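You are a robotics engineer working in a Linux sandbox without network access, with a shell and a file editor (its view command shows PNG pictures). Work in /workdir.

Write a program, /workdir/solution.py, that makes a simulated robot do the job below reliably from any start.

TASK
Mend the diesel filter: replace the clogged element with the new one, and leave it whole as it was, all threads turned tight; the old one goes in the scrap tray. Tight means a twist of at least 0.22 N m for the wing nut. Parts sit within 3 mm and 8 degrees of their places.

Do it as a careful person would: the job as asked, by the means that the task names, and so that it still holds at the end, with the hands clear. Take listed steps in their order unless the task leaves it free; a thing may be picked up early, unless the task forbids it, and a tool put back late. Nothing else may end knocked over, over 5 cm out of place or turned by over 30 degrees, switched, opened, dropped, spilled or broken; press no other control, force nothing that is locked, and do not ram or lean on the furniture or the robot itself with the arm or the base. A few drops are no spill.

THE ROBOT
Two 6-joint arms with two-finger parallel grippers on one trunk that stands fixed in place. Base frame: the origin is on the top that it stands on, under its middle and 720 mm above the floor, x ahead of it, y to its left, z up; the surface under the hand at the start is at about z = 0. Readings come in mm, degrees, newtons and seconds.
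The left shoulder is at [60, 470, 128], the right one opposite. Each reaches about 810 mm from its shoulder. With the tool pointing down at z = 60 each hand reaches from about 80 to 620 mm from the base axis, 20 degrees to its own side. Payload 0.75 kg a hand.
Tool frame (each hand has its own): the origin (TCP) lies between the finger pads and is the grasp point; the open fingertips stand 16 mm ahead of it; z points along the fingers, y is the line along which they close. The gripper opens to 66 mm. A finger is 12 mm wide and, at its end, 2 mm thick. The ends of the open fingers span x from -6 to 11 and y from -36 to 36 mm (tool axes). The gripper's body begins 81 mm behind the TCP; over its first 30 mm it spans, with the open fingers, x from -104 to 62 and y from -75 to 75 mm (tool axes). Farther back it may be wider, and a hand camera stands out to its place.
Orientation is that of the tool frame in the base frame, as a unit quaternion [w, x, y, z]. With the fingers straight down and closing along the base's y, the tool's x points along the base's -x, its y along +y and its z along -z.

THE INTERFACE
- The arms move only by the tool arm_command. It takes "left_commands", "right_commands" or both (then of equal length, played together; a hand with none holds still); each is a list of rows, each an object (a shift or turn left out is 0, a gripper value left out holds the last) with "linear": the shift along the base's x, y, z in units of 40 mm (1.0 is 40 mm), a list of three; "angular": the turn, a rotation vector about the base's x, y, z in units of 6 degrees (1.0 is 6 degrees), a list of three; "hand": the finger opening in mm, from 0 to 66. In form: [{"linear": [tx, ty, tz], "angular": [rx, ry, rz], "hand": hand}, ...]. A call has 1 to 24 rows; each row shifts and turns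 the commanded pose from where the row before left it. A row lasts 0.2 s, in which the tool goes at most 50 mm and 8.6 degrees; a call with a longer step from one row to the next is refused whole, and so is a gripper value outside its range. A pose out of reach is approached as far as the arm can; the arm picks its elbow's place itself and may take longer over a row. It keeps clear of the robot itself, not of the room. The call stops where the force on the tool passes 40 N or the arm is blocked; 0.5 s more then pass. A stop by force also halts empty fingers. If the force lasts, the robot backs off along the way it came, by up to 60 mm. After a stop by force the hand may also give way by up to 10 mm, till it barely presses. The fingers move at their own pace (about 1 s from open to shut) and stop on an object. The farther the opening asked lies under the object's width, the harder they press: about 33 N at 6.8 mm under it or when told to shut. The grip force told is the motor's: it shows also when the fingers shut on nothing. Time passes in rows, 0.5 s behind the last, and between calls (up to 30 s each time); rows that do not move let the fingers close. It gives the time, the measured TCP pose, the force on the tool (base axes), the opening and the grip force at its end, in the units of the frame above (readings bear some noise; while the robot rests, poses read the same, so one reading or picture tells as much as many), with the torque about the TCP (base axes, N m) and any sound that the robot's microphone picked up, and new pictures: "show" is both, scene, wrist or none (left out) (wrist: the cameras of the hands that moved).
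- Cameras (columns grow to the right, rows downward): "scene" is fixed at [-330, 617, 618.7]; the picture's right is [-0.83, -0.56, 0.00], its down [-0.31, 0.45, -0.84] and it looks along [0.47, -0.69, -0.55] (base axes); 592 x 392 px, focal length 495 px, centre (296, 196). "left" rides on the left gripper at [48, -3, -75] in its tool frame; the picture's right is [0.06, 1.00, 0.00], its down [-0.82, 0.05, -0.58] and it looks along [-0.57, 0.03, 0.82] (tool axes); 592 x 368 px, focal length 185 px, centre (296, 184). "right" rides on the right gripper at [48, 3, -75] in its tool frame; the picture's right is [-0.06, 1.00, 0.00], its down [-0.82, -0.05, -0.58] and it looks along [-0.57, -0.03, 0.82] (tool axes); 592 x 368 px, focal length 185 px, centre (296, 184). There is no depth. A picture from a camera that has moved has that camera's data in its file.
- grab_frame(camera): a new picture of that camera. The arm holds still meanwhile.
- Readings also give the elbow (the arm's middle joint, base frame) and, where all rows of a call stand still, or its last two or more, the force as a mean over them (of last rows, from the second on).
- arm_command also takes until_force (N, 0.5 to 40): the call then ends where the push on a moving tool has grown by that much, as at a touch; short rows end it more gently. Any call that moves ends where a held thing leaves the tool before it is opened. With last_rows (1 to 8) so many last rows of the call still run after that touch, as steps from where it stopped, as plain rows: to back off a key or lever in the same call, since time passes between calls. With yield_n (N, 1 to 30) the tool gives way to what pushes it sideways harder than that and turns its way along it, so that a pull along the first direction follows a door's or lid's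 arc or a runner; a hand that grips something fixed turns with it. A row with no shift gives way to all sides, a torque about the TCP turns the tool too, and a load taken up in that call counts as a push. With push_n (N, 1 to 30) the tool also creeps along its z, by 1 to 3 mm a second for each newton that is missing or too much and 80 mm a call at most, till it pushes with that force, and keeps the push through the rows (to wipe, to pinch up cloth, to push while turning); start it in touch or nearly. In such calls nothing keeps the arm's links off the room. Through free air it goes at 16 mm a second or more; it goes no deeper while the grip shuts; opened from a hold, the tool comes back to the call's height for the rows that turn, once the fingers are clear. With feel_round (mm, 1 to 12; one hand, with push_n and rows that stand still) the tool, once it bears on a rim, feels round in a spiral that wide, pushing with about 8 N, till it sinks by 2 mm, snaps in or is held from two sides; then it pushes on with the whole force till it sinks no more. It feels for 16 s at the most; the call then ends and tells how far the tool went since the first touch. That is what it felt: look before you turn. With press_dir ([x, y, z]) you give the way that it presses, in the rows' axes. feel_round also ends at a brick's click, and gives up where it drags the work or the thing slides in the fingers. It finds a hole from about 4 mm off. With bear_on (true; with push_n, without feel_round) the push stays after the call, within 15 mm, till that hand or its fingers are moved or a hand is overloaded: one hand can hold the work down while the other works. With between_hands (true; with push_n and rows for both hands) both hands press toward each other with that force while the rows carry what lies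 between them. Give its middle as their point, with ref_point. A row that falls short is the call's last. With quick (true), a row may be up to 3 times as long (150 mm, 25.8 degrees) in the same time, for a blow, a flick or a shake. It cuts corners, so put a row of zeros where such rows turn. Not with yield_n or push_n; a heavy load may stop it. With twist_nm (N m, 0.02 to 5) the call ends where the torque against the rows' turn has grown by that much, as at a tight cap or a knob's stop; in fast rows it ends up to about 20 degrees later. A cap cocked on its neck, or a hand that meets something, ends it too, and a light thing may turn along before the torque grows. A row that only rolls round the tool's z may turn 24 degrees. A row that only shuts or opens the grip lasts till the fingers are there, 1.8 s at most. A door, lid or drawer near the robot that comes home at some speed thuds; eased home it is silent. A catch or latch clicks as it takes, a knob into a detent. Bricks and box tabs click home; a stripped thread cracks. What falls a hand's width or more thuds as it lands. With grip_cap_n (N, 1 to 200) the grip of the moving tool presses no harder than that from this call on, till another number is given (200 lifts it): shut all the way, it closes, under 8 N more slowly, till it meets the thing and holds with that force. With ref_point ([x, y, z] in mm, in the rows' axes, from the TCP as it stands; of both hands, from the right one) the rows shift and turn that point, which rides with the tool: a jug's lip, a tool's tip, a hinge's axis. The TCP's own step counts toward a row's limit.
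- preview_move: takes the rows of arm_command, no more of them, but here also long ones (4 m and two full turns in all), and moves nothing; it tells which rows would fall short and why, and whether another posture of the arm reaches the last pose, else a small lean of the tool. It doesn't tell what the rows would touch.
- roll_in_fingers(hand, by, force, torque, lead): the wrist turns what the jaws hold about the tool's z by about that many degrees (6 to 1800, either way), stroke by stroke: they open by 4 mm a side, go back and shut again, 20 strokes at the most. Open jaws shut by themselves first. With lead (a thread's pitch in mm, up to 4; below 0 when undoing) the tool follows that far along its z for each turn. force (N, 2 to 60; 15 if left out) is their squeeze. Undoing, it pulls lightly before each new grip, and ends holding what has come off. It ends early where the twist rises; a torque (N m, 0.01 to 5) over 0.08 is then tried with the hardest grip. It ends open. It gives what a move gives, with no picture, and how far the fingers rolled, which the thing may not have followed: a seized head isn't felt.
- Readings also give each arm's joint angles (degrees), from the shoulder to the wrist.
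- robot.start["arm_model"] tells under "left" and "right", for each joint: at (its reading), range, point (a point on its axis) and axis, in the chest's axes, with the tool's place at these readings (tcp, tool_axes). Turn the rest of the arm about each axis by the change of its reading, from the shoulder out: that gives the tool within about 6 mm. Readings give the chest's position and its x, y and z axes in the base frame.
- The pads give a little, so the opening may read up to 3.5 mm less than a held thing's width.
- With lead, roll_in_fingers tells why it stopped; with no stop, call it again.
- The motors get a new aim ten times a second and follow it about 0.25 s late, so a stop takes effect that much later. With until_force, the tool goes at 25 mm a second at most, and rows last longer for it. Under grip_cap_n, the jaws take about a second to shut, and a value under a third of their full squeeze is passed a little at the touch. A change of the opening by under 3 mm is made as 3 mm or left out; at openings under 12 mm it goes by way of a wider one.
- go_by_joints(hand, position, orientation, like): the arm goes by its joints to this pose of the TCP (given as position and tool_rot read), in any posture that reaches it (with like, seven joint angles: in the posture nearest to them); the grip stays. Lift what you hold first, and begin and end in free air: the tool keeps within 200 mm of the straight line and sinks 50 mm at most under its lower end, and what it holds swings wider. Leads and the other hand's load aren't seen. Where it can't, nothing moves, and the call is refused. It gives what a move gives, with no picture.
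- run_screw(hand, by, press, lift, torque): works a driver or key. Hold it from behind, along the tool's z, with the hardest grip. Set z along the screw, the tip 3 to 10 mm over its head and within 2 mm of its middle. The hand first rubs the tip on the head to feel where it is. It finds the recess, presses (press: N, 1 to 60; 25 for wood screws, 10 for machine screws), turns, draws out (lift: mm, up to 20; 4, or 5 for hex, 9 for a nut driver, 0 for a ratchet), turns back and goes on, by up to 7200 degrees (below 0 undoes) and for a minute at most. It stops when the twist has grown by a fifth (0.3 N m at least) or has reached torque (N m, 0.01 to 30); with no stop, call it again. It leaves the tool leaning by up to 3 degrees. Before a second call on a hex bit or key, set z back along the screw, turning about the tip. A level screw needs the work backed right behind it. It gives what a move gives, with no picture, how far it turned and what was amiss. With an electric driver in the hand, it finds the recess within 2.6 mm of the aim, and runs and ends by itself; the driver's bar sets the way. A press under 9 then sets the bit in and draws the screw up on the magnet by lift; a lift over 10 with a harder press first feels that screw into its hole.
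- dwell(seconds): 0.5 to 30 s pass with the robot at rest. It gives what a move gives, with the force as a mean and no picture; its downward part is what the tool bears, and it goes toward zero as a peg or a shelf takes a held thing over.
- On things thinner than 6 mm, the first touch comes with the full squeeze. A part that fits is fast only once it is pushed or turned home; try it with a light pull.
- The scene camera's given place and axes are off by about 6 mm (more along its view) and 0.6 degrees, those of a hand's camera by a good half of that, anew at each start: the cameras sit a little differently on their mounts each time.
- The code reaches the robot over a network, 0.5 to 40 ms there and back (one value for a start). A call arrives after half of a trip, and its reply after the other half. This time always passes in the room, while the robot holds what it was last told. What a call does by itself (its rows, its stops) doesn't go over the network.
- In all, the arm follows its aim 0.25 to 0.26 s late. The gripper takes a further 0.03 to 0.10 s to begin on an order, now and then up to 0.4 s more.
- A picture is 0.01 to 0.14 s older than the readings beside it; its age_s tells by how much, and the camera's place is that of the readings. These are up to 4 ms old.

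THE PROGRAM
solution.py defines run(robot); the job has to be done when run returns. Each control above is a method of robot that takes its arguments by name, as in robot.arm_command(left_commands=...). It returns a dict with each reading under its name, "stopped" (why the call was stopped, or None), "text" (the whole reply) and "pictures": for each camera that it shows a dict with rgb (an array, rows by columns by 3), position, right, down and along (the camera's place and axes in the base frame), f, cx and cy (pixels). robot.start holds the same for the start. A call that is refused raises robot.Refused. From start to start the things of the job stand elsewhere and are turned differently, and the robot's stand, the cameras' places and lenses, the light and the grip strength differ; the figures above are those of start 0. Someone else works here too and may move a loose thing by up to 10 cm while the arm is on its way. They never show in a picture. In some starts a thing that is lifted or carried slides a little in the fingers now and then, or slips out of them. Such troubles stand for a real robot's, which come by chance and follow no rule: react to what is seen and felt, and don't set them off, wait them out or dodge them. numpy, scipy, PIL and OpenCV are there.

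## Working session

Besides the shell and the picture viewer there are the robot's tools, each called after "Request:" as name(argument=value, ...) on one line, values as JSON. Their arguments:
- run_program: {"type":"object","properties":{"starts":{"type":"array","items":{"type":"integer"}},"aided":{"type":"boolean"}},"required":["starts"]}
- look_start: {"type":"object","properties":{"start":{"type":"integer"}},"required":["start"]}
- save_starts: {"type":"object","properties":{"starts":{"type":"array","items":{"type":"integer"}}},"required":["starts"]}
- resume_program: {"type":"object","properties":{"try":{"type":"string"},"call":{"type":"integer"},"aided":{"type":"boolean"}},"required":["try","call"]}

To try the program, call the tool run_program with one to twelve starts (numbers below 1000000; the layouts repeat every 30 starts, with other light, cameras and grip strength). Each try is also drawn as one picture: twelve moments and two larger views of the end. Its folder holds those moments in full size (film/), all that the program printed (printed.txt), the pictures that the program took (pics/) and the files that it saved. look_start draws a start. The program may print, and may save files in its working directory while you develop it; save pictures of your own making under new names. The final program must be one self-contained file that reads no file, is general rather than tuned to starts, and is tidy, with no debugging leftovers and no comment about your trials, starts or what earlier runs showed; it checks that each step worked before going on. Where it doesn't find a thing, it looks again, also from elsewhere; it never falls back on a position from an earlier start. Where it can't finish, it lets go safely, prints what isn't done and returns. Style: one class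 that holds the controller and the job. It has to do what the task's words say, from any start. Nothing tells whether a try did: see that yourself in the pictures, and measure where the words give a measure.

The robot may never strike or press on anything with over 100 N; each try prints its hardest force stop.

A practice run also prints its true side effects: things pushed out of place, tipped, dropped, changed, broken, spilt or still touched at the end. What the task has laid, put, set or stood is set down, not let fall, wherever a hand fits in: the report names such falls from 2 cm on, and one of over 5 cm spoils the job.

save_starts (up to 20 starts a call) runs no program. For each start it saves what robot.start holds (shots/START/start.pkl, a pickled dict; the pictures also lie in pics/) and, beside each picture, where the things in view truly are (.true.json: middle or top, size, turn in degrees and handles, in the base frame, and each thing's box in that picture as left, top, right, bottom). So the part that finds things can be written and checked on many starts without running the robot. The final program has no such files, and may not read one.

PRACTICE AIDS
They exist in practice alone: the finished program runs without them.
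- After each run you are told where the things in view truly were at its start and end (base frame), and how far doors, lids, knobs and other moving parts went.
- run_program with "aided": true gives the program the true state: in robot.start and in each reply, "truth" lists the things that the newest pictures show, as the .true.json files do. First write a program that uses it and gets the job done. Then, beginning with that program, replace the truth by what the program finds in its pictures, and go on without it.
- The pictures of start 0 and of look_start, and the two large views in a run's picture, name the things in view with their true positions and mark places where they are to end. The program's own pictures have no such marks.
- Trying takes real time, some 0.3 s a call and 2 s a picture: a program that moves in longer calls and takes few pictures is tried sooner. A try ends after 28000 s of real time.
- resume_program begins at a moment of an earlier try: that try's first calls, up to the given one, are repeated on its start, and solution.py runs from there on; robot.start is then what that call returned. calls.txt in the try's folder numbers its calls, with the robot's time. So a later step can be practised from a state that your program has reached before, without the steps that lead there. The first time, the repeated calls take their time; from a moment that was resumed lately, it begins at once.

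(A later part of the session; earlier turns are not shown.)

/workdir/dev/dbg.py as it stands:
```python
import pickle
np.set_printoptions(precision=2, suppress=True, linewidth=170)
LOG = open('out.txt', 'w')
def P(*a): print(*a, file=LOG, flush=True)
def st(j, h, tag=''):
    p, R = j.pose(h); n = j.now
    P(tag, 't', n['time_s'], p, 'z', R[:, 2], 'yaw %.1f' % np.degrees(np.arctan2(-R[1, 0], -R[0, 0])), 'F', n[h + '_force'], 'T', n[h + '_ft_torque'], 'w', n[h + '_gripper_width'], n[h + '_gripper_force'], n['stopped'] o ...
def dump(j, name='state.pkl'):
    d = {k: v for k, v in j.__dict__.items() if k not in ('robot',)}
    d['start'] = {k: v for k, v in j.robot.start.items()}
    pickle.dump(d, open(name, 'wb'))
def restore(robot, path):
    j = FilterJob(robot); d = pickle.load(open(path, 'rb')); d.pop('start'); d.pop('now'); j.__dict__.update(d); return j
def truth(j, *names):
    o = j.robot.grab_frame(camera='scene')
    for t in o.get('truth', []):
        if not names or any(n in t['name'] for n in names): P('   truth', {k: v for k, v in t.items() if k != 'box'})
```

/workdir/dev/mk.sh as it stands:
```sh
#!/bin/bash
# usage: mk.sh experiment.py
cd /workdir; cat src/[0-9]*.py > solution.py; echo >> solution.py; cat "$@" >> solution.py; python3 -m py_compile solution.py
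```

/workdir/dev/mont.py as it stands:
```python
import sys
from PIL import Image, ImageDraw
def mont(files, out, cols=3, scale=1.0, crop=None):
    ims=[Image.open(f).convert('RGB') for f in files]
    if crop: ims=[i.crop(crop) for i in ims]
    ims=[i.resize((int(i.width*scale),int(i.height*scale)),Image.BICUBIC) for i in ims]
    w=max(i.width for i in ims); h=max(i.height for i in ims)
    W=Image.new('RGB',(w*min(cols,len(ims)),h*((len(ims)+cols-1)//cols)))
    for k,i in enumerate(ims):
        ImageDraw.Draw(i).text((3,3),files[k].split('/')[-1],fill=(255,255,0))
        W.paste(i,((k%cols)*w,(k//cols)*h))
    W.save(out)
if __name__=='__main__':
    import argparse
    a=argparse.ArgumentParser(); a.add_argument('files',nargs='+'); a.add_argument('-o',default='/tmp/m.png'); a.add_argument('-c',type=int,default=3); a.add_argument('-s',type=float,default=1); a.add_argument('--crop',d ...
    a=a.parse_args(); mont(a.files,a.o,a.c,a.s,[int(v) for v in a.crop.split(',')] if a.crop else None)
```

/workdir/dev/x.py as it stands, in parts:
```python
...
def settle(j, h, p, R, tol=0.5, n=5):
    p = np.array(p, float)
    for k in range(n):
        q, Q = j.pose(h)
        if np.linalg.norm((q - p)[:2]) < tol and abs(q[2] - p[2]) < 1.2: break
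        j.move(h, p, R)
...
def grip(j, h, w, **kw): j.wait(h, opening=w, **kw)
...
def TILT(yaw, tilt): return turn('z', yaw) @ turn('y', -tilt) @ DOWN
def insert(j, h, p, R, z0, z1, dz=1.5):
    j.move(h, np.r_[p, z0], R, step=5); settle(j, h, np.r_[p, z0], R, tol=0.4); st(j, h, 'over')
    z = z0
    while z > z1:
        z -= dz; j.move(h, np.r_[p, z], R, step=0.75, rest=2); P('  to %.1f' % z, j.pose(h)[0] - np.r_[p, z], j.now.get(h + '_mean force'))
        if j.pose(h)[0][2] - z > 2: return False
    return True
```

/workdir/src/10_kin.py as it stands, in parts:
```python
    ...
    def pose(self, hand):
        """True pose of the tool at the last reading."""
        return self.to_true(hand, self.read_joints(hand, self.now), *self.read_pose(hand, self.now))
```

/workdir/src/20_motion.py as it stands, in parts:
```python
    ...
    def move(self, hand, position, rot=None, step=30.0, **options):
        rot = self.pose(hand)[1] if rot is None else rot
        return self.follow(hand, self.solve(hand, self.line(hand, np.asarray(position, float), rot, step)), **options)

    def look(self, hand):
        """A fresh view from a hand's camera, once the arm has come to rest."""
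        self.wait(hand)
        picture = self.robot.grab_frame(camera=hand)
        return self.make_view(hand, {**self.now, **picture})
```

View /tmp/m.png

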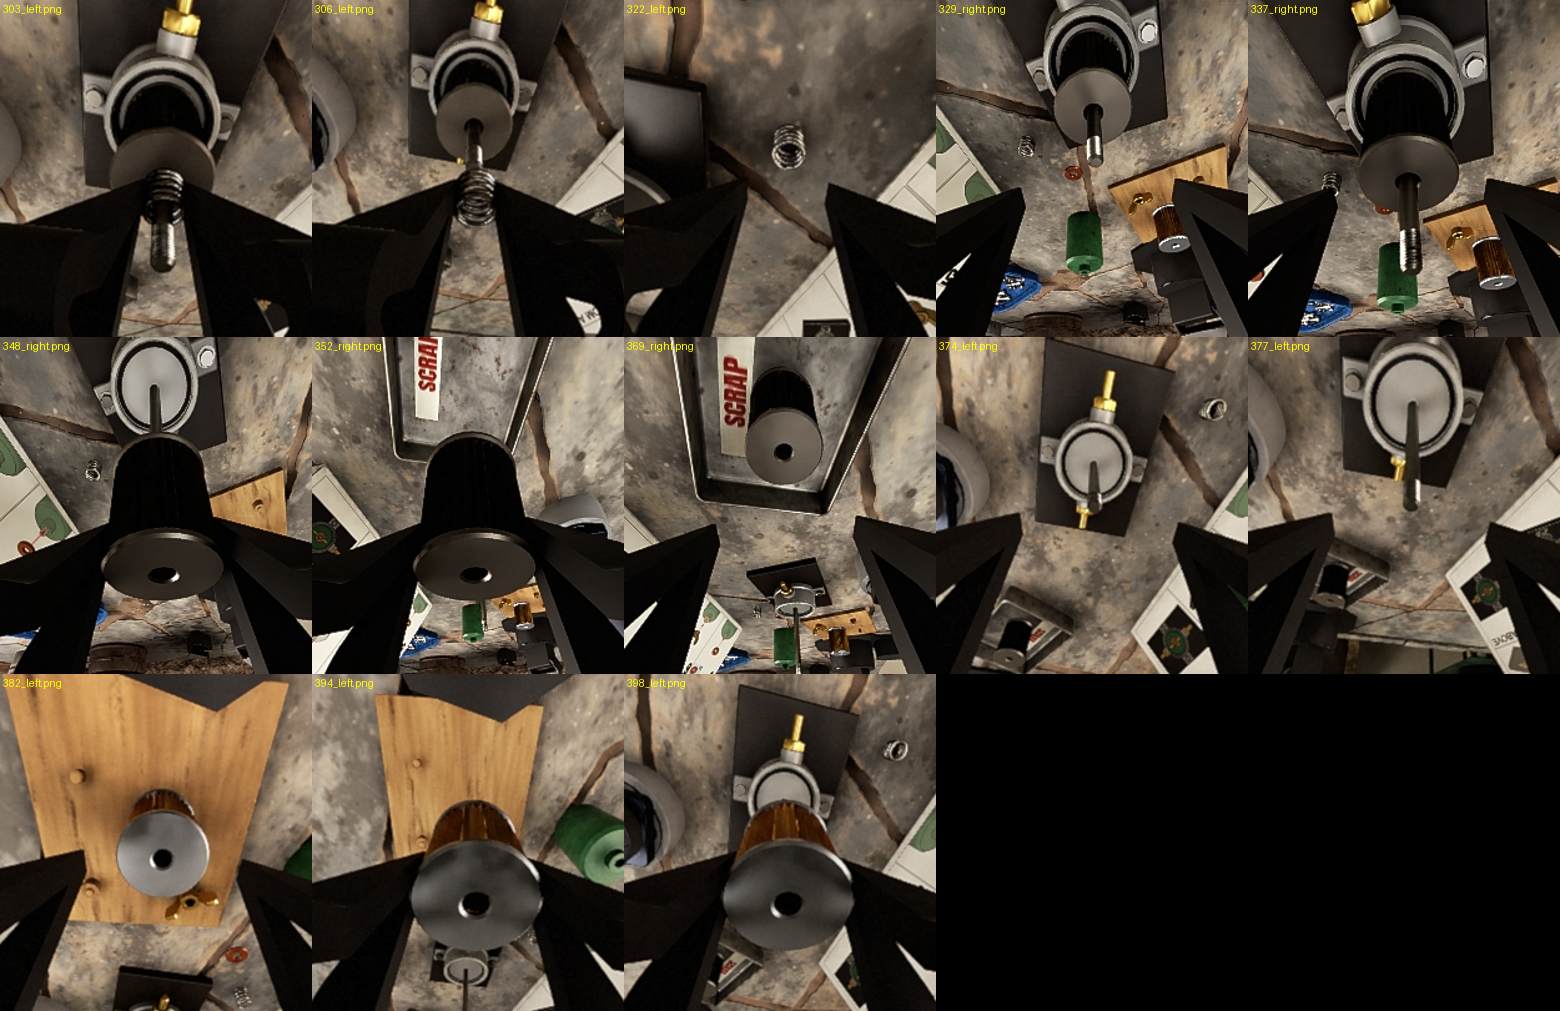

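```bash
cd /workdir && cat >> dev/x.py <<'EOF'
def probe(j, h, p, R, z0, depth=7):
    j.move(h, np.r_[p, z0], R, step=5); settle(j, h, np.r_[p, z0], R, tol=0.35, n=8); a = j.pose(h)[0]
    z = z0
    while z > z0 - depth - 3:
        z -= 1.5; j.move(h, np.r_[p, z], R, step=0.75, rest=2); q = j.pose(h)[0]
        F = j.now[h + '_mean force']
        if q[2] - z > 2 or F[2] > 9: break
    P('probe', p, 'from', a, 'to', q, 'F', F, 'IN' if q[2] < z0 - depth else 'blocked')
    j.move(h, np.r_[q[:2], z0], R, step=2)
EOF
cat > dev/e7.py <<'EOF'
def run(robot):
    j = restore(robot, '/workdir/runs/023_start0/state.pkl'); h = 'left'; c = j.c + [0.6, 0.0]
    R = TILT(-77, 0); j.vs = []
    def L(): j.vs.append(j.look(h))
    for d in ((0, 0), (1, 0), (2, 0), (3, 0), (-1, 0), (-2, 0), (-3, 0), (0, 1), (0, 2), (0, 3), (0, -1), (0, -2), (0, -3), (0, -4)):
        probe(j, h, c + d, R, 197)
    truth(j, 'new', 'head')
    dump(j)
EOF
dev/mk.sh dev/dbg.py dev/x.py dev/e7.py
```

```text
(no output)
```

Request:
resume_program(try="023_start0", call=354, aided=true)

```text
start 0: the program ran to its end; ended at 569 s after 154 calls; force stops 0; side effects: df new is still touched; picture: runs/024_start0/film.png
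truly, at the start (base frame, mm): filter head middle [153.0, 61.0, 72.0], turned -85.0 degrees; new element middle [90.0, 302.0, 39.0], turned -43.0 degrees; filter cover middle [153.0, 61.0, 87.0], turned -85.0 degrees; copper washer middle [153.0, 61.0, 135.0], turned -85.0 degrees; wing nut middle [153.0, 61.0, 147.0], turned -85.0 degrees; leaflet middle [401.0, 20.0, 133.0], turned -95.0 degrees; scrap tray middle [108.0, -226.0, 18.0], turned -114.0 degrees; filter board middle [79.0, 291.0, 11.0], turned -77.0 degrees; thick short bolt middle [452.0, 469.0, 11.0], turned 67.0 degrees; thin short bolt middle [478.0, 505.0, 9.0], turned 105.0 degrees
truly, at the end (base frame, mm): filter head middle [153.0, 62.0, 72.0], turned -85.0 degrees; new element middle [153.0, 56.0, 175.0], turned -42.0 degrees; filter spring middle [245.0, 130.0, 10.0], turned -84.0 degrees; filter cover middle [227.0, 299.0, 47.0], turned -89.0 degrees; copper washer middle [210.0, 189.0, 2.0], turned -84.0 degrees; wing nut middle [131.0, 250.0, 20.0], turned -139.0 degrees; clogged element middle [105.0, -223.0, 34.0], turned -86.0 degrees; scrap top [108.0, -226.0, 4.0], turned -114.0 degrees; leaflet middle [401.0, 20.0, 133.0], turned -95.0 degrees; scrap tray middle [108.0, -226.0, 18.0], turned -114.0 degrees; filter board middle [80.0, 290.0, 11.0], turned -77.0 degrees; pebble middle [561.0, -297.0, 4.0], turned -13.0 degrees
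```

```bash
cd /workdir && cat runs/024_start0/out.txt | cut -c1-170
```

```text
probe [158.14  61.01] from [158.17  60.97 196.51] to [158.79  60.93 186.52] F [1.78, -6.87, 0.92] IN
probe [159.14  61.01] from [158.86  61.08 196.8 ] to [159.38  61.04 186.  ] F [0.3, -0.08, 1.76] IN
probe [160.14  61.01] from [160.37  60.89 196.11] to [159.47  61.54 185.79] F [1.25, -5.72, 0.17] IN
probe [161.14  61.01] from [161.09  61.06 196.02] to [161.79  60.58 194.64] F [0.71, -3.3, 10.71] blocked
probe [157.14  61.01] from [157.05  60.96 195.9 ] to [157.76  61.04 186.32] F [0.88, -2.87, 1.49] IN
probe [156.14  61.01] from [156.24  61.17 197.59] to [156.76  61.52 187.2 ] F [0.87, -0.9, 1.85] IN
probe [155.14  61.01] from [155.34  61.25 195.99] to [156.46  61.64 187.39] F [1.14, -2.15, 1.64] IN
probe [158.14  62.01] from [157.96  61.97 196.91] to [157.56  62.63 185.59] F [0.44, -0.71, 1.8] IN
probe [158.14  63.01] from [158.26  62.88 196.1 ] to [157.76  63.21 185.  ] F [0.82, -2.66, 1.58] IN
probe [158.14  64.01] from [158.26  63.86 196.29] to [157.75  63.32 185.8 ] F [0.52, -4.26, 0.5] IN
probe [158.14  60.01] from [158.27  60.26 196.02] to [158.07  60.39 184.92] F [0.7, -1.11, 1.6] IN
probe [158.14  59.01] from [157.68  58.14 195.03] to [158.27  59.92 185.71] F [0.31, -0.82, 2.46] IN
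probe [158.14  58.01] from [158.37  57.76 197.13] to [157.87  57.68 194.66] F [-0.43, -2.11, 4.71] blocked
probe [158.14  57.01] from [158.08  56.67 198.05] to [158.38  56.26 194.67] F [1.06, -4.35, 6.13] blocked
   truth {'name': 'filter head', 'centre': [153.0, 62.0, 72.0], 'size': [160.0, 110.0, 143.0], 'yaw': -85.0, 'tilt': 0, 'foot_top_z': [0.0, 143.0]}
   truth {'name': 'new element', 'centre': [153.0, 56.0, 175.0], 'size': [46.0, 44.0, 60.0], 'yaw': -42.0, 'tilt': 1, 'foot_top_z': [145.0, 206.0]}
```

```bash
cd /workdir && cat > dev/e7.py <<'EOF'
def run(robot):
    j = restore(robot, '/workdir/runs/023_start0/state.pkl'); h = 'left'; c = j.c + [0.5, 0.3]
    R = TILT(-77, 0); j.vs = []
    def L(): j.vs.append(j.look(h))
    def down(p, R, z0, z1):
        for z in np.linspace(z0, z1, int((z0 - z1) / 15) + 2)[1:]:
            j.move(h, np.r_[p, z], R, step=3); P('   down', j.pose(h)[0] - np.r_[p, z], j.now[h + '_force'])
    insert(j, h, c, R, 197, 186); down(c, R, 186, 96); insert(j, h, c, R, 96, 85)
    grip(j, h, 60); j.move(h, np.r_[c, 185], R, step=8); L(); truth(j, 'new', 'head')
    R = TILT(-77, 12); p = np.array([250., 130])
    j.move(h, np.r_[p, 185], R, opening=34); j.move(h, np.r_[p, 45], R); j.move(h, np.r_[p, 21], R, step=4); settle(j, h, np.r_[p, 21], R); grip(j, h, 0); st(j, h, 'spring')
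    j.move(h, np.r_[p, 180], R); j.move(h, np.r_[c, 180], R); L()
    insert(j, h, c, R, 167, 156); down(c, R, 156, 125); insert(j, h, c, R, 125, 115)
    grip(j, h, 34); j.move(h, np.r_[c, 185], R, step=8); L(); truth(j, 'spring', 'head')
    p = np.array([231., 299.3])
    j.move(h, np.r_[p, 185], R, opening=66); j.move(h, np.r_[p, 120], R); settle(j, h, np.r_[p, 120], R); L(); j.move(h, np.r_[p, 70], R, step=4); settle(j, h, np.r_[p, 70], R); grip(j, h, 0); st(j, h, 'cover')
    j.move(h, np.r_[p, 225], R, step=15); j.move(h, np.r_[c, 225], R, step=15); L(); truth(j, 'cover')
    down(c, R, 225, 137); L()
    for d in ((0, 0), (1, 0), (2, 0), (-1, 0), (-2, 0), (0, 1), (0, 2), (0, -1), (0, -2)):
        probe(j, h, c + d, R, 136, 9)
    truth(j, 'cover', 'head')
    insert(j, h, c, R, 136, 104); L()
    grip(j, h, 66); j.move(h, np.r_[c, 185], R, step=8); L(); truth(j, 'cover', 'head')
    dump(j)
EOF
dev/mk.sh dev/dbg.py dev/x.py dev/e7.py
```

```text
(no output)
```

Request:
resume_program(try="023_start0", call=354, aided=true)

```text
start 0: the program ran to its end; ended at 680 s after 246 calls; force stops 0; side effects: none; picture: runs/025_start0/film.png
truly, at the start (base frame, mm): filter head middle [153.0, 61.0, 72.0], turned -85.0 degrees; new element middle [90.0, 302.0, 39.0], turned -43.0 degrees; filter cover middle [153.0, 61.0, 87.0], turned -85.0 degrees; copper washer middle [153.0, 61.0, 135.0], turned -85.0 degrees; wing nut middle [153.0, 61.0, 147.0], turned -85.0 degrees; leaflet middle [401.0, 20.0, 133.0], turned -95.0 degrees; scrap tray middle [108.0, -226.0, 18.0], turned -114.0 degrees; filter board middle [79.0, 291.0, 11.0], turned -77.0 degrees; thick short bolt middle [452.0, 469.0, 11.0], turned 67.0 degrees;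 thin short bolt middle [478.0, 505.0, 9.0], turned 105.0 degrees
truly, at the end (base frame, mm): filter head middle [153.0, 62.0, 72.0], turned -85.0 degrees; filter cover middle [153.0, 61.0, 87.0], turned -89.0 degrees; copper washer middle [210.0, 189.0, 2.0], turned -84.0 degrees; wing nut middle [131.0, 250.0, 20.0], turned -139.0 degrees; clogged element middle [105.0, -223.0, 34.0], turned -86.0 degrees; scrap top [108.0, -226.0, 4.0], turned -114.0 degrees; leaflet middle [401.0, 20.0, 133.0], turned -95.0 degrees; scrap tray middle [108.0, -226.0, 18.0], turned -114.0 degrees; filter board middle [80.0, 290.0, 11.0], turned -77.0 degrees; pebble middle [561.0, -297.0, 4.0], turned -13.0 degrees
```

```bash
cd /workdir && cat runs/025_start0/out.txt | cut -c1-150; tail -1 runs/025_start0/calls.txt; python3 dev/mont.py $(ls runs/025_start0/pics/*{left,right}.png | sort | tail -8) -c 4 -s 1.25 --crop 170,0,420,270
```

```text
over t 395.3 [158.36  61.45 196.1 ] z [ 0.  0. -1.] yaw -77.1 F [0.9, -3.0, -3.1] T [-0.16, 0.03, 0.03] w 40.9 33.3  
  to 195.5 [-0.49  1.14 -1.01] [1.78, -7.02, 1.64]
  to 194.0 [ 0.02 -0.76 -0.88] [-0.63, 4.23, -1.5]
  to 192.5 [-0.77 -0.56 -1.19] [1.2, -4.95, 0.62]
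  to 191.0 [1.05 0.02 0.62] [0.61, -3.32, -1.29]
  to 189.5 [ 1.14  0.62 -0.39] [1.42, -4.93, 0.76]
  to 188.0 [0.03 0.03 0.31] [0.49, -2.0, 1.56]
  to 186.5 [ 0.13 -0.26 -0.29] [0.02, -0.58, 1.74]
  to 185.0 [-0.06 -0.28 -0.68] [-0.15, -0.74, 1.82]
   down [-0.05 -0.02 -0.03] [0.7, 0.0, 1.0]
   down [-0.12  0.39 -0.46] [0.6, -0.7, 1.5]
   down [ 0.01  0.15 -0.6 ] [-0.4, -0.2, 1.3]
   down [ 0.33 -0.11 -0.22] [0.0, -0.5, 2.0]
   down [0.56 0.44 0.23] [0.4, -0.8, 2.1]
   down [-0.42 -0.33 -0.09] [0.7, -0.5, 2.2]
   down [-0.28 -0.28 -0.43] [-0.7, -0.4, 1.4]
over t 417.6 [158.15  61.63  95.17] z [-0.  0. -1.] yaw -76.9 F [0.1, -3.3, -1.8] T [-0.16, 0.03, 0.03] w 40.9 32.7  
  to 94.5 [ 0.13  0.61 -1.72] [0.98, -4.42, -0.2]
  to 93.0 [-0.39  0.11 -0.63] [-1.24, 4.79, -1.28]
  to 91.5 [-0.37 -0.39  0.08] [-1.06, 4.52, 0.62]
  to 90.0 [ 0.14 -0.79  1.6 ] [-0.01, -0.94, 11.66]
  to 88.5 [ 0.14 -0.79  3.01] [-0.03, -1.34, 12.76]
   truth {'name': 'filter head', 'centre': [153.0, 62.0, 72.0], 'size': [160.0, 110.0, 143.0], 'yaw': -85.0, 'tilt': 0, 'foot_top_z': [0.0, 143.0]}
   truth {'name': 'new element', 'centre': [153.0, 61.0, 70.0], 'size': [46.0, 44.0, 60.0], 'yaw': -42.0, 'tilt': 0, 'foot_top_z': [40.0, 100.0]}
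spring t 436.1 [250.57 129.52  21.13] z [ 0.05 -0.21 -0.98] yaw -77.0 F [0.2, 0.0, 5.6] T [0.13, 0.07, -0.03] w 15.8 33.2  
over t 441.0 [157.78  61.4  168.09] z [ 0.05 -0.2  -0.98] yaw -77.2 F [-0.6, -1.6, 3.0] T [0.2, -0.02, -0.01] w 15.8 33.4  
  to 165.5 [ 0.64 -0.13 -0.61] [0.07, -0.77, 2.29]
  to 164.0 [ 0.38 -0.23 -0.19] [0.71, -5.22, 0.21]
  to 162.5 [0.18 0.16 0.  ] [1.45, -5.75, 0.81]
  to 161.0 [ 0.77  0.18 -1.  ] [-0.47, 1.95, 0.61]
  to 159.5 [-0.44  0.45 -0.82] [-0.97, 4.63, -1.4]
  to 158.0 [-0.53  0.53 -2.21] [0.37, -2.48, 1.63]
  to 156.5 [-0.14  0.04  0.59] [-1.22, 4.79, -1.76]
  to 155.0 [-0.4  -0.47  0.72] [-0.31, -0.12, 2.37]
   down [ 0.63 -0.4  -0.64] [0.2, -0.2, 2.1]
   down [-0.04 -0.35  0.29] [0.6, -1.2, 2.9]
   down [-0.   -0.08  0.43] [0.9, -1.2, 2.5]
over t 457.1 [158.03  61.23 125.23] z [ 0.05 -0.2  -0.98] yaw -77.1 F [0.2, 0.0, 1.7] T [0.16, 0.11, 0.0] w 15.8 33.1  
  to 123.5 [ 0.09  0.2  -0.37] [0.03, -0.8, 2.47]
  to 122.0 [-0.1   0.39 -0.47] [0.4, -0.59, 2.13]
  to 120.5 [0.   0.5  0.13] [0.04, -0.48, 6.56]
  to 119.0 [ 0.43 -0.97  1.68] [-0.43, 0.5, 7.28]
  to 117.5 [ 0.53 -1.17  3.08] [0.35, -0.16, 12.06]
   truth {'name': 'filter head', 'centre': [153.0, 62.0, 72.0], 'size': [160.0, 110.0, 143.0], 'yaw': -85.0, 'tilt': 0, 'foot_top_z': [0.0, 143.0]}
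   truth {'name': 'filter spring', 'centre': [154.0, 62.0, 110.0], 'size': [17.0, 16.0, 19.0], 'yaw': -72.0, 'tilt': 0, 'foot_top_z': [100.0, 119.0]}
cover t 482.1 [230.88 299.29  69.67] z [ 0.05 -0.2  -0.98] yaw -76.8 F [-1.5, 0.9, -0.2] T [-0.03, -0.07, -0.02] w 56.4 32.9  
   truth {'name': 'filter cover', 'centre': [152.0, 61.0, 200.0], 'size': [58.0, 58.0, 94.0], 'yaw': -89.0, 'tilt': 0, 'foot_top_z': [153.0, 247.0]}
   down [-0.55 -0.65 -1.95] [1.8, -6.3, 0.1]
   down [ 0.76 -0.28  0.23] [-0.8, -1.2, 0.2]
   down [ 0.21  0.23 -0.93] [-0.4, 0.2, -0.4]
   down [ 0.16  0.17 -1.03] [0.1, -0.9, 1.9]
   down [-0.61  0.59 -0.87] [-0.5, 0.1, 1.8]
   down [ 0.85 -0.13 -1.19] [0.6, 0.6, 1.4]
probe [158.04  61.31] from [157.9   61.88 135.21] to [158.23  61.13 124.03] F [-0.23, 0.5, 0.43] IN
probe [159.04  61.31] from [158.5   61.06 135.83] to [158.97  61.42 121.94] F [1.6, -5.97, -1.63] IN
probe [160.04  61.31] from [159.71  61.37 135.02] to [159.34  61.92 122.82] F [-1.17, 4.28, -1.48] IN
probe [157.04  61.31] from [157.08  61.18 135.62] to [157.41  61.12 124.14] F [0.7, -0.54, 0.88] IN
probe [156.04  61.31] from [156.08  61.67 135.61] to [157.53  61.42 123.84] F [1.33, -0.62, 0.51] IN
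probe [158.04  62.31] from [157.7   61.77 135.83] to [158.52  62.95 123.  ] F [-1.01, 4.15, -1.68] IN
probe [158.04  63.31] from [157.88  63.55 135.4 ] to [158.33  63.03 123.72] F [-0.25, 1.65, -1.86] IN
probe [158.04  60.31] from [158.1   60.59 136.34] to [158.53  60.62 123.43] F [-0.08, 1.56, 0.86] IN
probe [158.04  59.31] from [157.7   59.36 135.53] to [158.52  59.47 131.65] F [0.13, 2.23, 9.48] blocked
   truth {'name': 'filter head', 'centre': [153.0, 62.0, 72.0], 'size': [160.0, 110.0, 143.0], 'yaw': -85.0, 'tilt': 0, 'foot_top_z': [0.0, 143.0]}
   truth {'name': 'filter cover', 'centre': [153.0, 59.0, 112.0], 'size': [58.0, 58.0, 94.0], 'yaw': -89.0, 'tilt': 0, 'foot_top_z': [65.0, 160.0]}
over t 647.8 [157.89  61.57 135.41] z [ 0.05 -0.2  -0.98] yaw -77.1 F [-0.6, -0.8, -4.9] T [-0.13, -0.13, 0.01] w 56.4 32.9  
  to 134.5 [-0.02 -0.43 -0.36] [0.03, -1.16, 1.12]
  to 133.0 [-0.05  1.45 -1.6 ] [0.34, -0.44, 1.08]
  to 131.5 [-0.02  0.35 -0.98] [-0.62, 2.8, -1.52]
  to 130.0 [ 0.2  -0.84  0.45] [-0.6, 2.46, -1.17]
  to 128.5 [-0.72  0.53 -1.17] [-0.12, -0.41, 1.0]
  to 127.0 [ 0.48  0.44 -0.37] [-1.03, 3.07, -1.65]
  to 125.5 [ 0.47  0.22 -0.87] [0.48, -0.86, 0.9]
  to 124.0 [0.28 0.11 0.03] [-0.53, 1.5, -0.65]
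  to 122.5 [-0.28  0.92 -0.97] [0.14, -0.46, 0.62]
  to 121.0 [ 0.41 -0.77  0.16] [-0.78, 3.58, -1.11]
  to 119.5 [ 0.19  1.58 -1.88] [0.89, -1.09, 1.02]
  to 118.0 [ 0.4   1.08 -1.18] [-1.19, 5.21, -2.4]
  to 116.5 [-0.05 -0.89  0.17] [-0.75, 3.91, -0.8]
  to 115.0 [ 0.04  1.19 -2.37] [0.56, -1.41, 0.76]
  to 113.5 [ 0.04  0.47 -1.07] [-1.3, 5.43, -2.28]
  to 112.0 [ 0.24  1.07 -2.56] [0.25, -1.25, 1.51]
  to 110.5 [ 0.14  1.07 -0.96] [-0.4, 3.68, -1.9]
  to 109.0 [0.14 0.97 0.43] [-0.73, 5.49, 0.2]
  to 107.5 [ 0.27 -0.42  2.08] [-0.24, 4.02, 6.97]
   truth {'name': 'filter head', 'centre': [153.0, 62.0, 72.0], 'size': [160.0, 110.0, 143.0], 'yaw': -85.0, 'tilt': 0, 'foot_top_z': [0.0, 143.0]}
   truth {'name': 'filter cover', 'centre': [153.0, 61.0, 87.0], 'size': [58.0, 58.0, 94.0], 'yaw': -89.0, 'tilt': 0, 'foot_top_z': [40.0, 134.0]}
600 679.6 s grab_framels: cannot access 'runs/025_start0/pics/*right.png': No such file or directory
```

View /tmp/m.png

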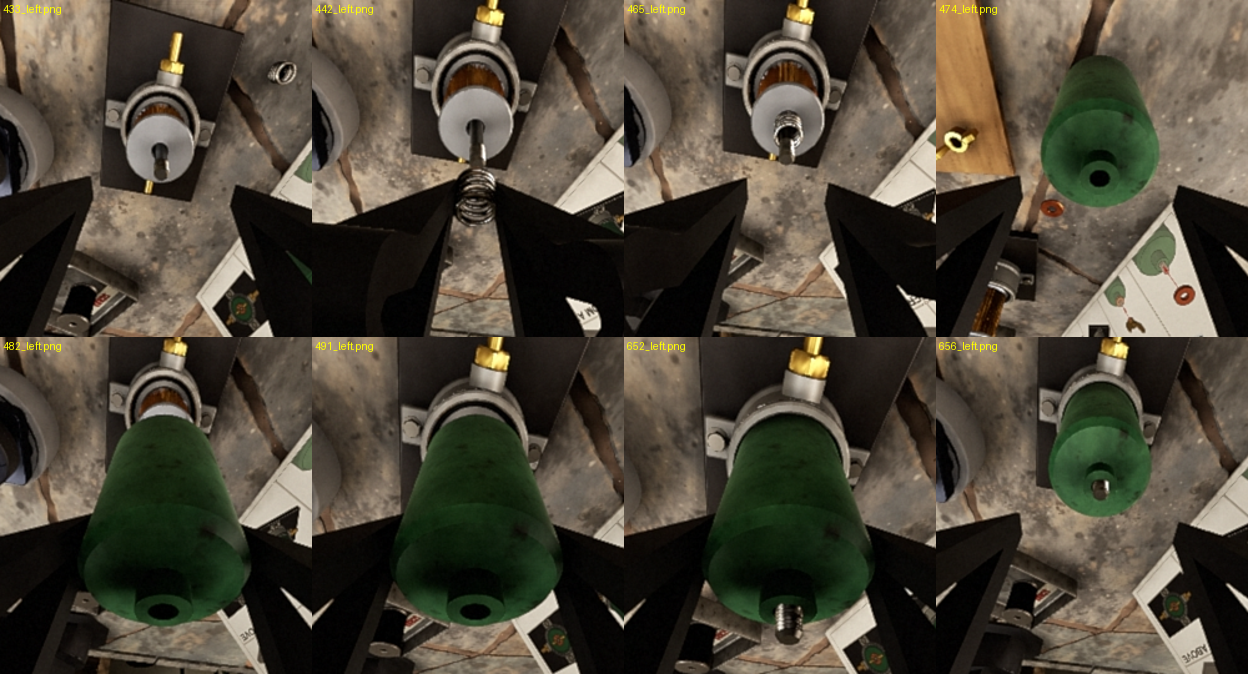

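```bash
cd /workdir && ls && ls src dev runs && wc -l src/* dev/*.py
```

```text
__pycache__
dev
pics
runs
shots
solution.py
src
start0
dev:
ba1.py
ba2.py
ba3.py
base.py
dbg.py
e1.py
e2.py
e3.py
e4.py
e5.py
e6.py
e7.py
e8.py
e9.py
kin.py
kinc.py
mk.sh
mont.py
off.py
trk.py
vis.py
x.py

runs:
003_start0
004_start0
004_start10
004_start6
005_start10
005_start6
006_start6
007_start6
008_start12
009_start0
010_start0
011_start0
012_start0
013_start0
014_start0
014_start10
014_start6
015_start0
015_start10
015_start6
016_start0
017_start0
017_start10
017_start6
018_start0
019_start0
020_start0
021_start0
022_start0
023_start0
024_start0
025_start0

src:
00_head.py
05_init.py
10_kin.py
20_motion.py
30_calib.py
40_fit.py
50_find.py
60_job.py
   49 src/00_head.py
    7 src/05_init.py
   59 src/10_kin.py
   92 src/20_motion.py
  151 src/30_calib.py
  136 src/40_fit.py
   30 src/50_find.py
   25 src/60_job.py
   44 dev/ba1.py
   40 dev/ba2.py
   28 dev/ba3.py
   42 dev/base.py
   17 dev/dbg.py
   40 dev/e1.py
   49 dev/e2.py
   44 dev/e3.py
   15 dev/e4.py
   19 dev/e5.py
   11 dev/e6.py
   24 dev/e7.py
   24 dev/e8.py
   24 dev/e9.py
   12 dev/kin.py
   21 dev/kinc.py
   16 dev/mont.py
   39 dev/off.py
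   18 dev/trk.py
   27 dev/vis.py
   39 dev/x.py
 1142 total
```

```bash
cd /workdir && cat src/00_head.py src/05_init.py src/10_kin.py src/20_motion.py
```

```text
"""Mend the diesel filter: strip it, scrap the clogged element, fit the new one and close it again.

Lengths are in mm and angles in degrees. Poses are true ones in the base frame: the readings are
corrected by joint offsets and camera mounts that are measured from pictures of the table top.
"""
from types import SimpleNamespace as Record

import cv2
import numpy as np
from scipy.optimize import least_squares
from scipy.spatial.transform import Rotation

DOWN = np.diag([-1.0, 1.0, -1.0])
UP = np.array([0.0, 0.0, 1.0])
SIDE = {'left': 1.0, 'right': -1.0}


def turn(axis, degrees):
    return Rotation.from_euler(axis, degrees, degrees=True).as_matrix()


def from_vector(degrees):
    return Rotation.from_rotvec(np.radians(degrees)).as_matrix()


def to_vector(matrix):
    return np.degrees(Rotation.from_matrix(matrix).as_rotvec())


def nearest_rotation(matrix):
    u, _, v = np.linalg.svd(np.asarray(matrix, float))
    return u @ v


def wrap(degrees, period=360.0):
    return (degrees + period / 2) % period - period / 2


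def skew(v):
    out = np.zeros(v.shape[:-1] + (3, 3))
    out[..., 2, 1], out[..., 0, 2], out[..., 1, 0] = v[..., 0], v[..., 1], v[..., 2]
    return out - np.swapaxes(out, -1, -2)


class Trouble(Exception):
    """A step could not be done."""


class FilterJob:
    """The controller of both arms and the job that it does."""

    def __init__(self, robot):
        self.robot, self.now = robot, robot.start
        self.arms = {hand: self.arm_model(hand) for hand in SIDE}
        self.survey, self.matches, self.white = [], [], {}

    # ------------------------------------------------------------------ kinematics

    def arm_model(self, hand):
        """Joint axes of an arm, with its still unknown joint offsets and camera mount error."""
        model = self.robot.start['arm_model'][hand]
        chest = np.array(self.robot.start['chest position'], float)
        used = [j for j, axis in enumerate(model['axis']) if np.any(axis)]
        axes = np.array(model['axis'], float)[used]
        return Record(used=used, axes=axes / np.linalg.norm(axes, axis=1, keepdims=True),
                      points=np.array(model['point'], float)[used] + chest,
                      at=np.array(model['at'], float)[used], limits=np.array(model['range'], float)[used],
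                      tcp=np.array(model['tcp'], float) + chest,
                      rot=nearest_rotation(np.array(model['tool_axes']).T),
                      errors=np.zeros(12), aim=None)

    def forward(self, hand, joints):
        """Tool position, tool axes and Jacobian (mm and degrees per degree) at these joint angles."""
        arm = self.arms[hand]
        rot, shift, points, axes = np.eye(3), np.zeros(3), [], []
        steps = from_vector(arm.axes * (joints - arm.at)[:, None])
        for axis, point, step in zip(arm.axes, arm.points, steps):
            points.append(rot @ point + shift)
            axes.append(rot @ axis)
            shift = shift + rot @ (point - step @ point)
            rot = rot @ step
        tcp, axes = rot @ arm.tcp + shift, np.array(axes)
        return tcp, rot @ arm.rot, np.vstack([np.radians(np.cross(axes, tcp - np.array(points))).T, axes.T])

    def inverse(self, hand, position, rot, joints):
        """Joint angles near the given ones that reach a pose, or None."""
        joints = np.array(joints, float)
        for _ in range(60):
            tcp, axes, jacobian = self.forward(hand, joints)
            miss = np.r_[position - tcp, to_vector(rot @ axes.T)]
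            if np.abs(miss).max() < 1e-3:
                return joints
            step = np.linalg.solve(jacobian.T @ jacobian + 1e-4 * np.eye(6), jacobian.T @ miss)
            joints += step / max(1.0, np.abs(step).max() / 12)
            joints[2] = max(joints[2], self.arms[hand].limits[2, 0])
        return None

    def read_pose(self, hand, reply):
        w, x, y, z = reply[hand + '_tool_rot']
        return np.array(reply[hand + '_position'], float), Rotation.from_quat([x, y, z, w]).as_matrix()

    def read_joints(self, hand, reply):
        return np.array(reply[hand + '_joint angles'], float)[self.arms[hand].used]

    def to_true(self, hand, joints, position, rot):
        """Where a frame that rides on the tool truly is, given where it is read."""
        read, read_rot, _ = self.forward(hand, joints)
        true, true_rot, _ = self.forward(hand, joints + self.arms[hand].errors[:6])
        change = true_rot @ read_rot.T
        return true + change @ (position - read), change @ rot

    def pose(self, hand):
        """True pose of the tool at the last reading."""
        return self.to_true(hand, self.read_joints(hand, self.now), *self.read_pose(hand, self.now))


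    # ------------------------------------------------------------------ motion

    def fine_joints(self, hand):
        """Joint angles as read, sharpened by the finer reading of the tool's pose."""
        joints = self.read_joints(hand, self.now)
        position, rot = self.read_pose(hand, self.now)
        tcp, axes, jacobian = self.forward(hand, joints)
        miss = np.r_[position - tcp, to_vector(rot @ axes.T)]
        return joints + np.linalg.solve(jacobian.T @ jacobian + np.eye(6), jacobian.T @ miss)

    def softness(self, hand, joints):
        """How far each joint sags under its aim, and the half width of its friction band."""
        lever = -self.forward(hand, joints)[2][2]
        return (np.array([0, 0.15 * lever[1] - 0.22, 0.45, 0, 0.12 * lever[4], 0]),
                np.array([0.14, 0.091 * lever[1], 0.39, 0.17, 0.22, 0.17]))

    def take_aim(self, hand):
        """Give the arm a known aim, a little above where it stands."""
        position, rot = self.read_pose(hand, self.now)
        position, quaternion = np.round(position + 10 * UP, 1), np.round(Rotation.from_matrix(rot).as_quat(), 3)
        self.now = self.robot.go_by_joints(hand=hand, position=list(position), orientation=list(np.roll(quaternion, 1)),
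                                           like=self.now[hand + '_joint angles'])
        self.arms[hand].aim = position, Rotation.from_quat(quaternion).as_matrix()

    def command(self, hand, aims, opening=None, **options):
        """Lead the arm's aim through the given poses; ends at the first stop and tells it."""
        arm = self.arms[hand]
        for first in range(0, len(aims), 24):
            (position, rot), rows = arm.aim, []
            for after, after_rot in aims[first:first + 24]:
                shift = np.round(after - position, 1)
                rows.append({'linear': list(shift / 40), 'angular': list(to_vector(after_rot @ rot.T) / 6)})
                position, rot = position + shift, after_rot
            if opening is not None and first == 0:
                rows[0]['hand'] = float(opening)
            self.now = self.robot.arm_command(**{hand + '_commands': rows}, **options)
            arm.aim = self.read_pose(hand, self.now) if self.now['stopped'] else (position, rot)
            if self.now['stopped']:
                break
        return self.now['stopped']

    def wait(self, hand, rows=1, **options):
        return self.command(hand, [self.arms[hand].aim] * rows, **options)

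    def follow(self, hand, path, rest=0, **options):
        """Take the arm through true joint angles, leading each joint by its sag and its friction."""
        arm = self.arms[hand]
        joints = self.fine_joints(hand)
        sag, band = self.softness(hand, joints)
        lead = np.clip(self.inverse(hand, *arm.aim, joints) + sag - joints, -1.3 * band, 1.3 * band)
        aims = []
        for true in path:
            step = true - arm.errors[:6] - joints
            joints = joints + step
            sag, band = self.softness(hand, joints)
            lead += np.clip(np.abs(step) / 0.06, 0, 1) * (np.sign(step) * band - lead)
            aims.append(self.forward(hand, joints - sag + lead)[:2])
        return self.command(hand, aims + aims[-1:] * rest, **options)

    def relax(self, hand):
        """Let the arm stop pushing against whatever holds its tool."""
        joints = self.fine_joints(hand)
        self.command(hand, [self.forward(hand, joints - self.softness(hand, joints)[0])[:2]])

    def solve(self, hand, poses):
        """True joint angles for a run of poses that begins near the present one."""
        joints, path = self.fine_joints(hand) + self.arms[hand].errors[:6], []
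        for position, rot in poses:
            joints = self.inverse(hand, position, rot, joints)
            if joints is None:
                raise Trouble('the %s hand cannot reach %s' % (hand, np.round(position)))
            path.append(joints)
        return path

    def line(self, hand, position, rot, step=30.0, angle=7.0):
        """Poses along the straight line from where the tool is to a pose."""
        start, start_rot = self.pose(hand)
        swing = to_vector(rot @ start_rot.T)
        count = int(np.ceil(max(np.linalg.norm(position - start) / step, np.linalg.norm(swing) / angle, 1e-6)))
        return [(start + part * (position - start), from_vector(part * swing) @ start_rot)
                for part in np.arange(1, count + 1) / count]

    def move(self, hand, position, rot=None, step=30.0, **options):
        rot = self.pose(hand)[1] if rot is None else rot
        return self.follow(hand, self.solve(hand, self.line(hand, np.asarray(position, float), rot, step)), **options)

    def look(self, hand):
        """A fresh view from a hand's camera, once the arm has come to rest."""
        self.wait(hand)
        picture = self.robot.grab_frame(camera=hand)
        return self.make_view(hand, {**self.now, **picture})
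```

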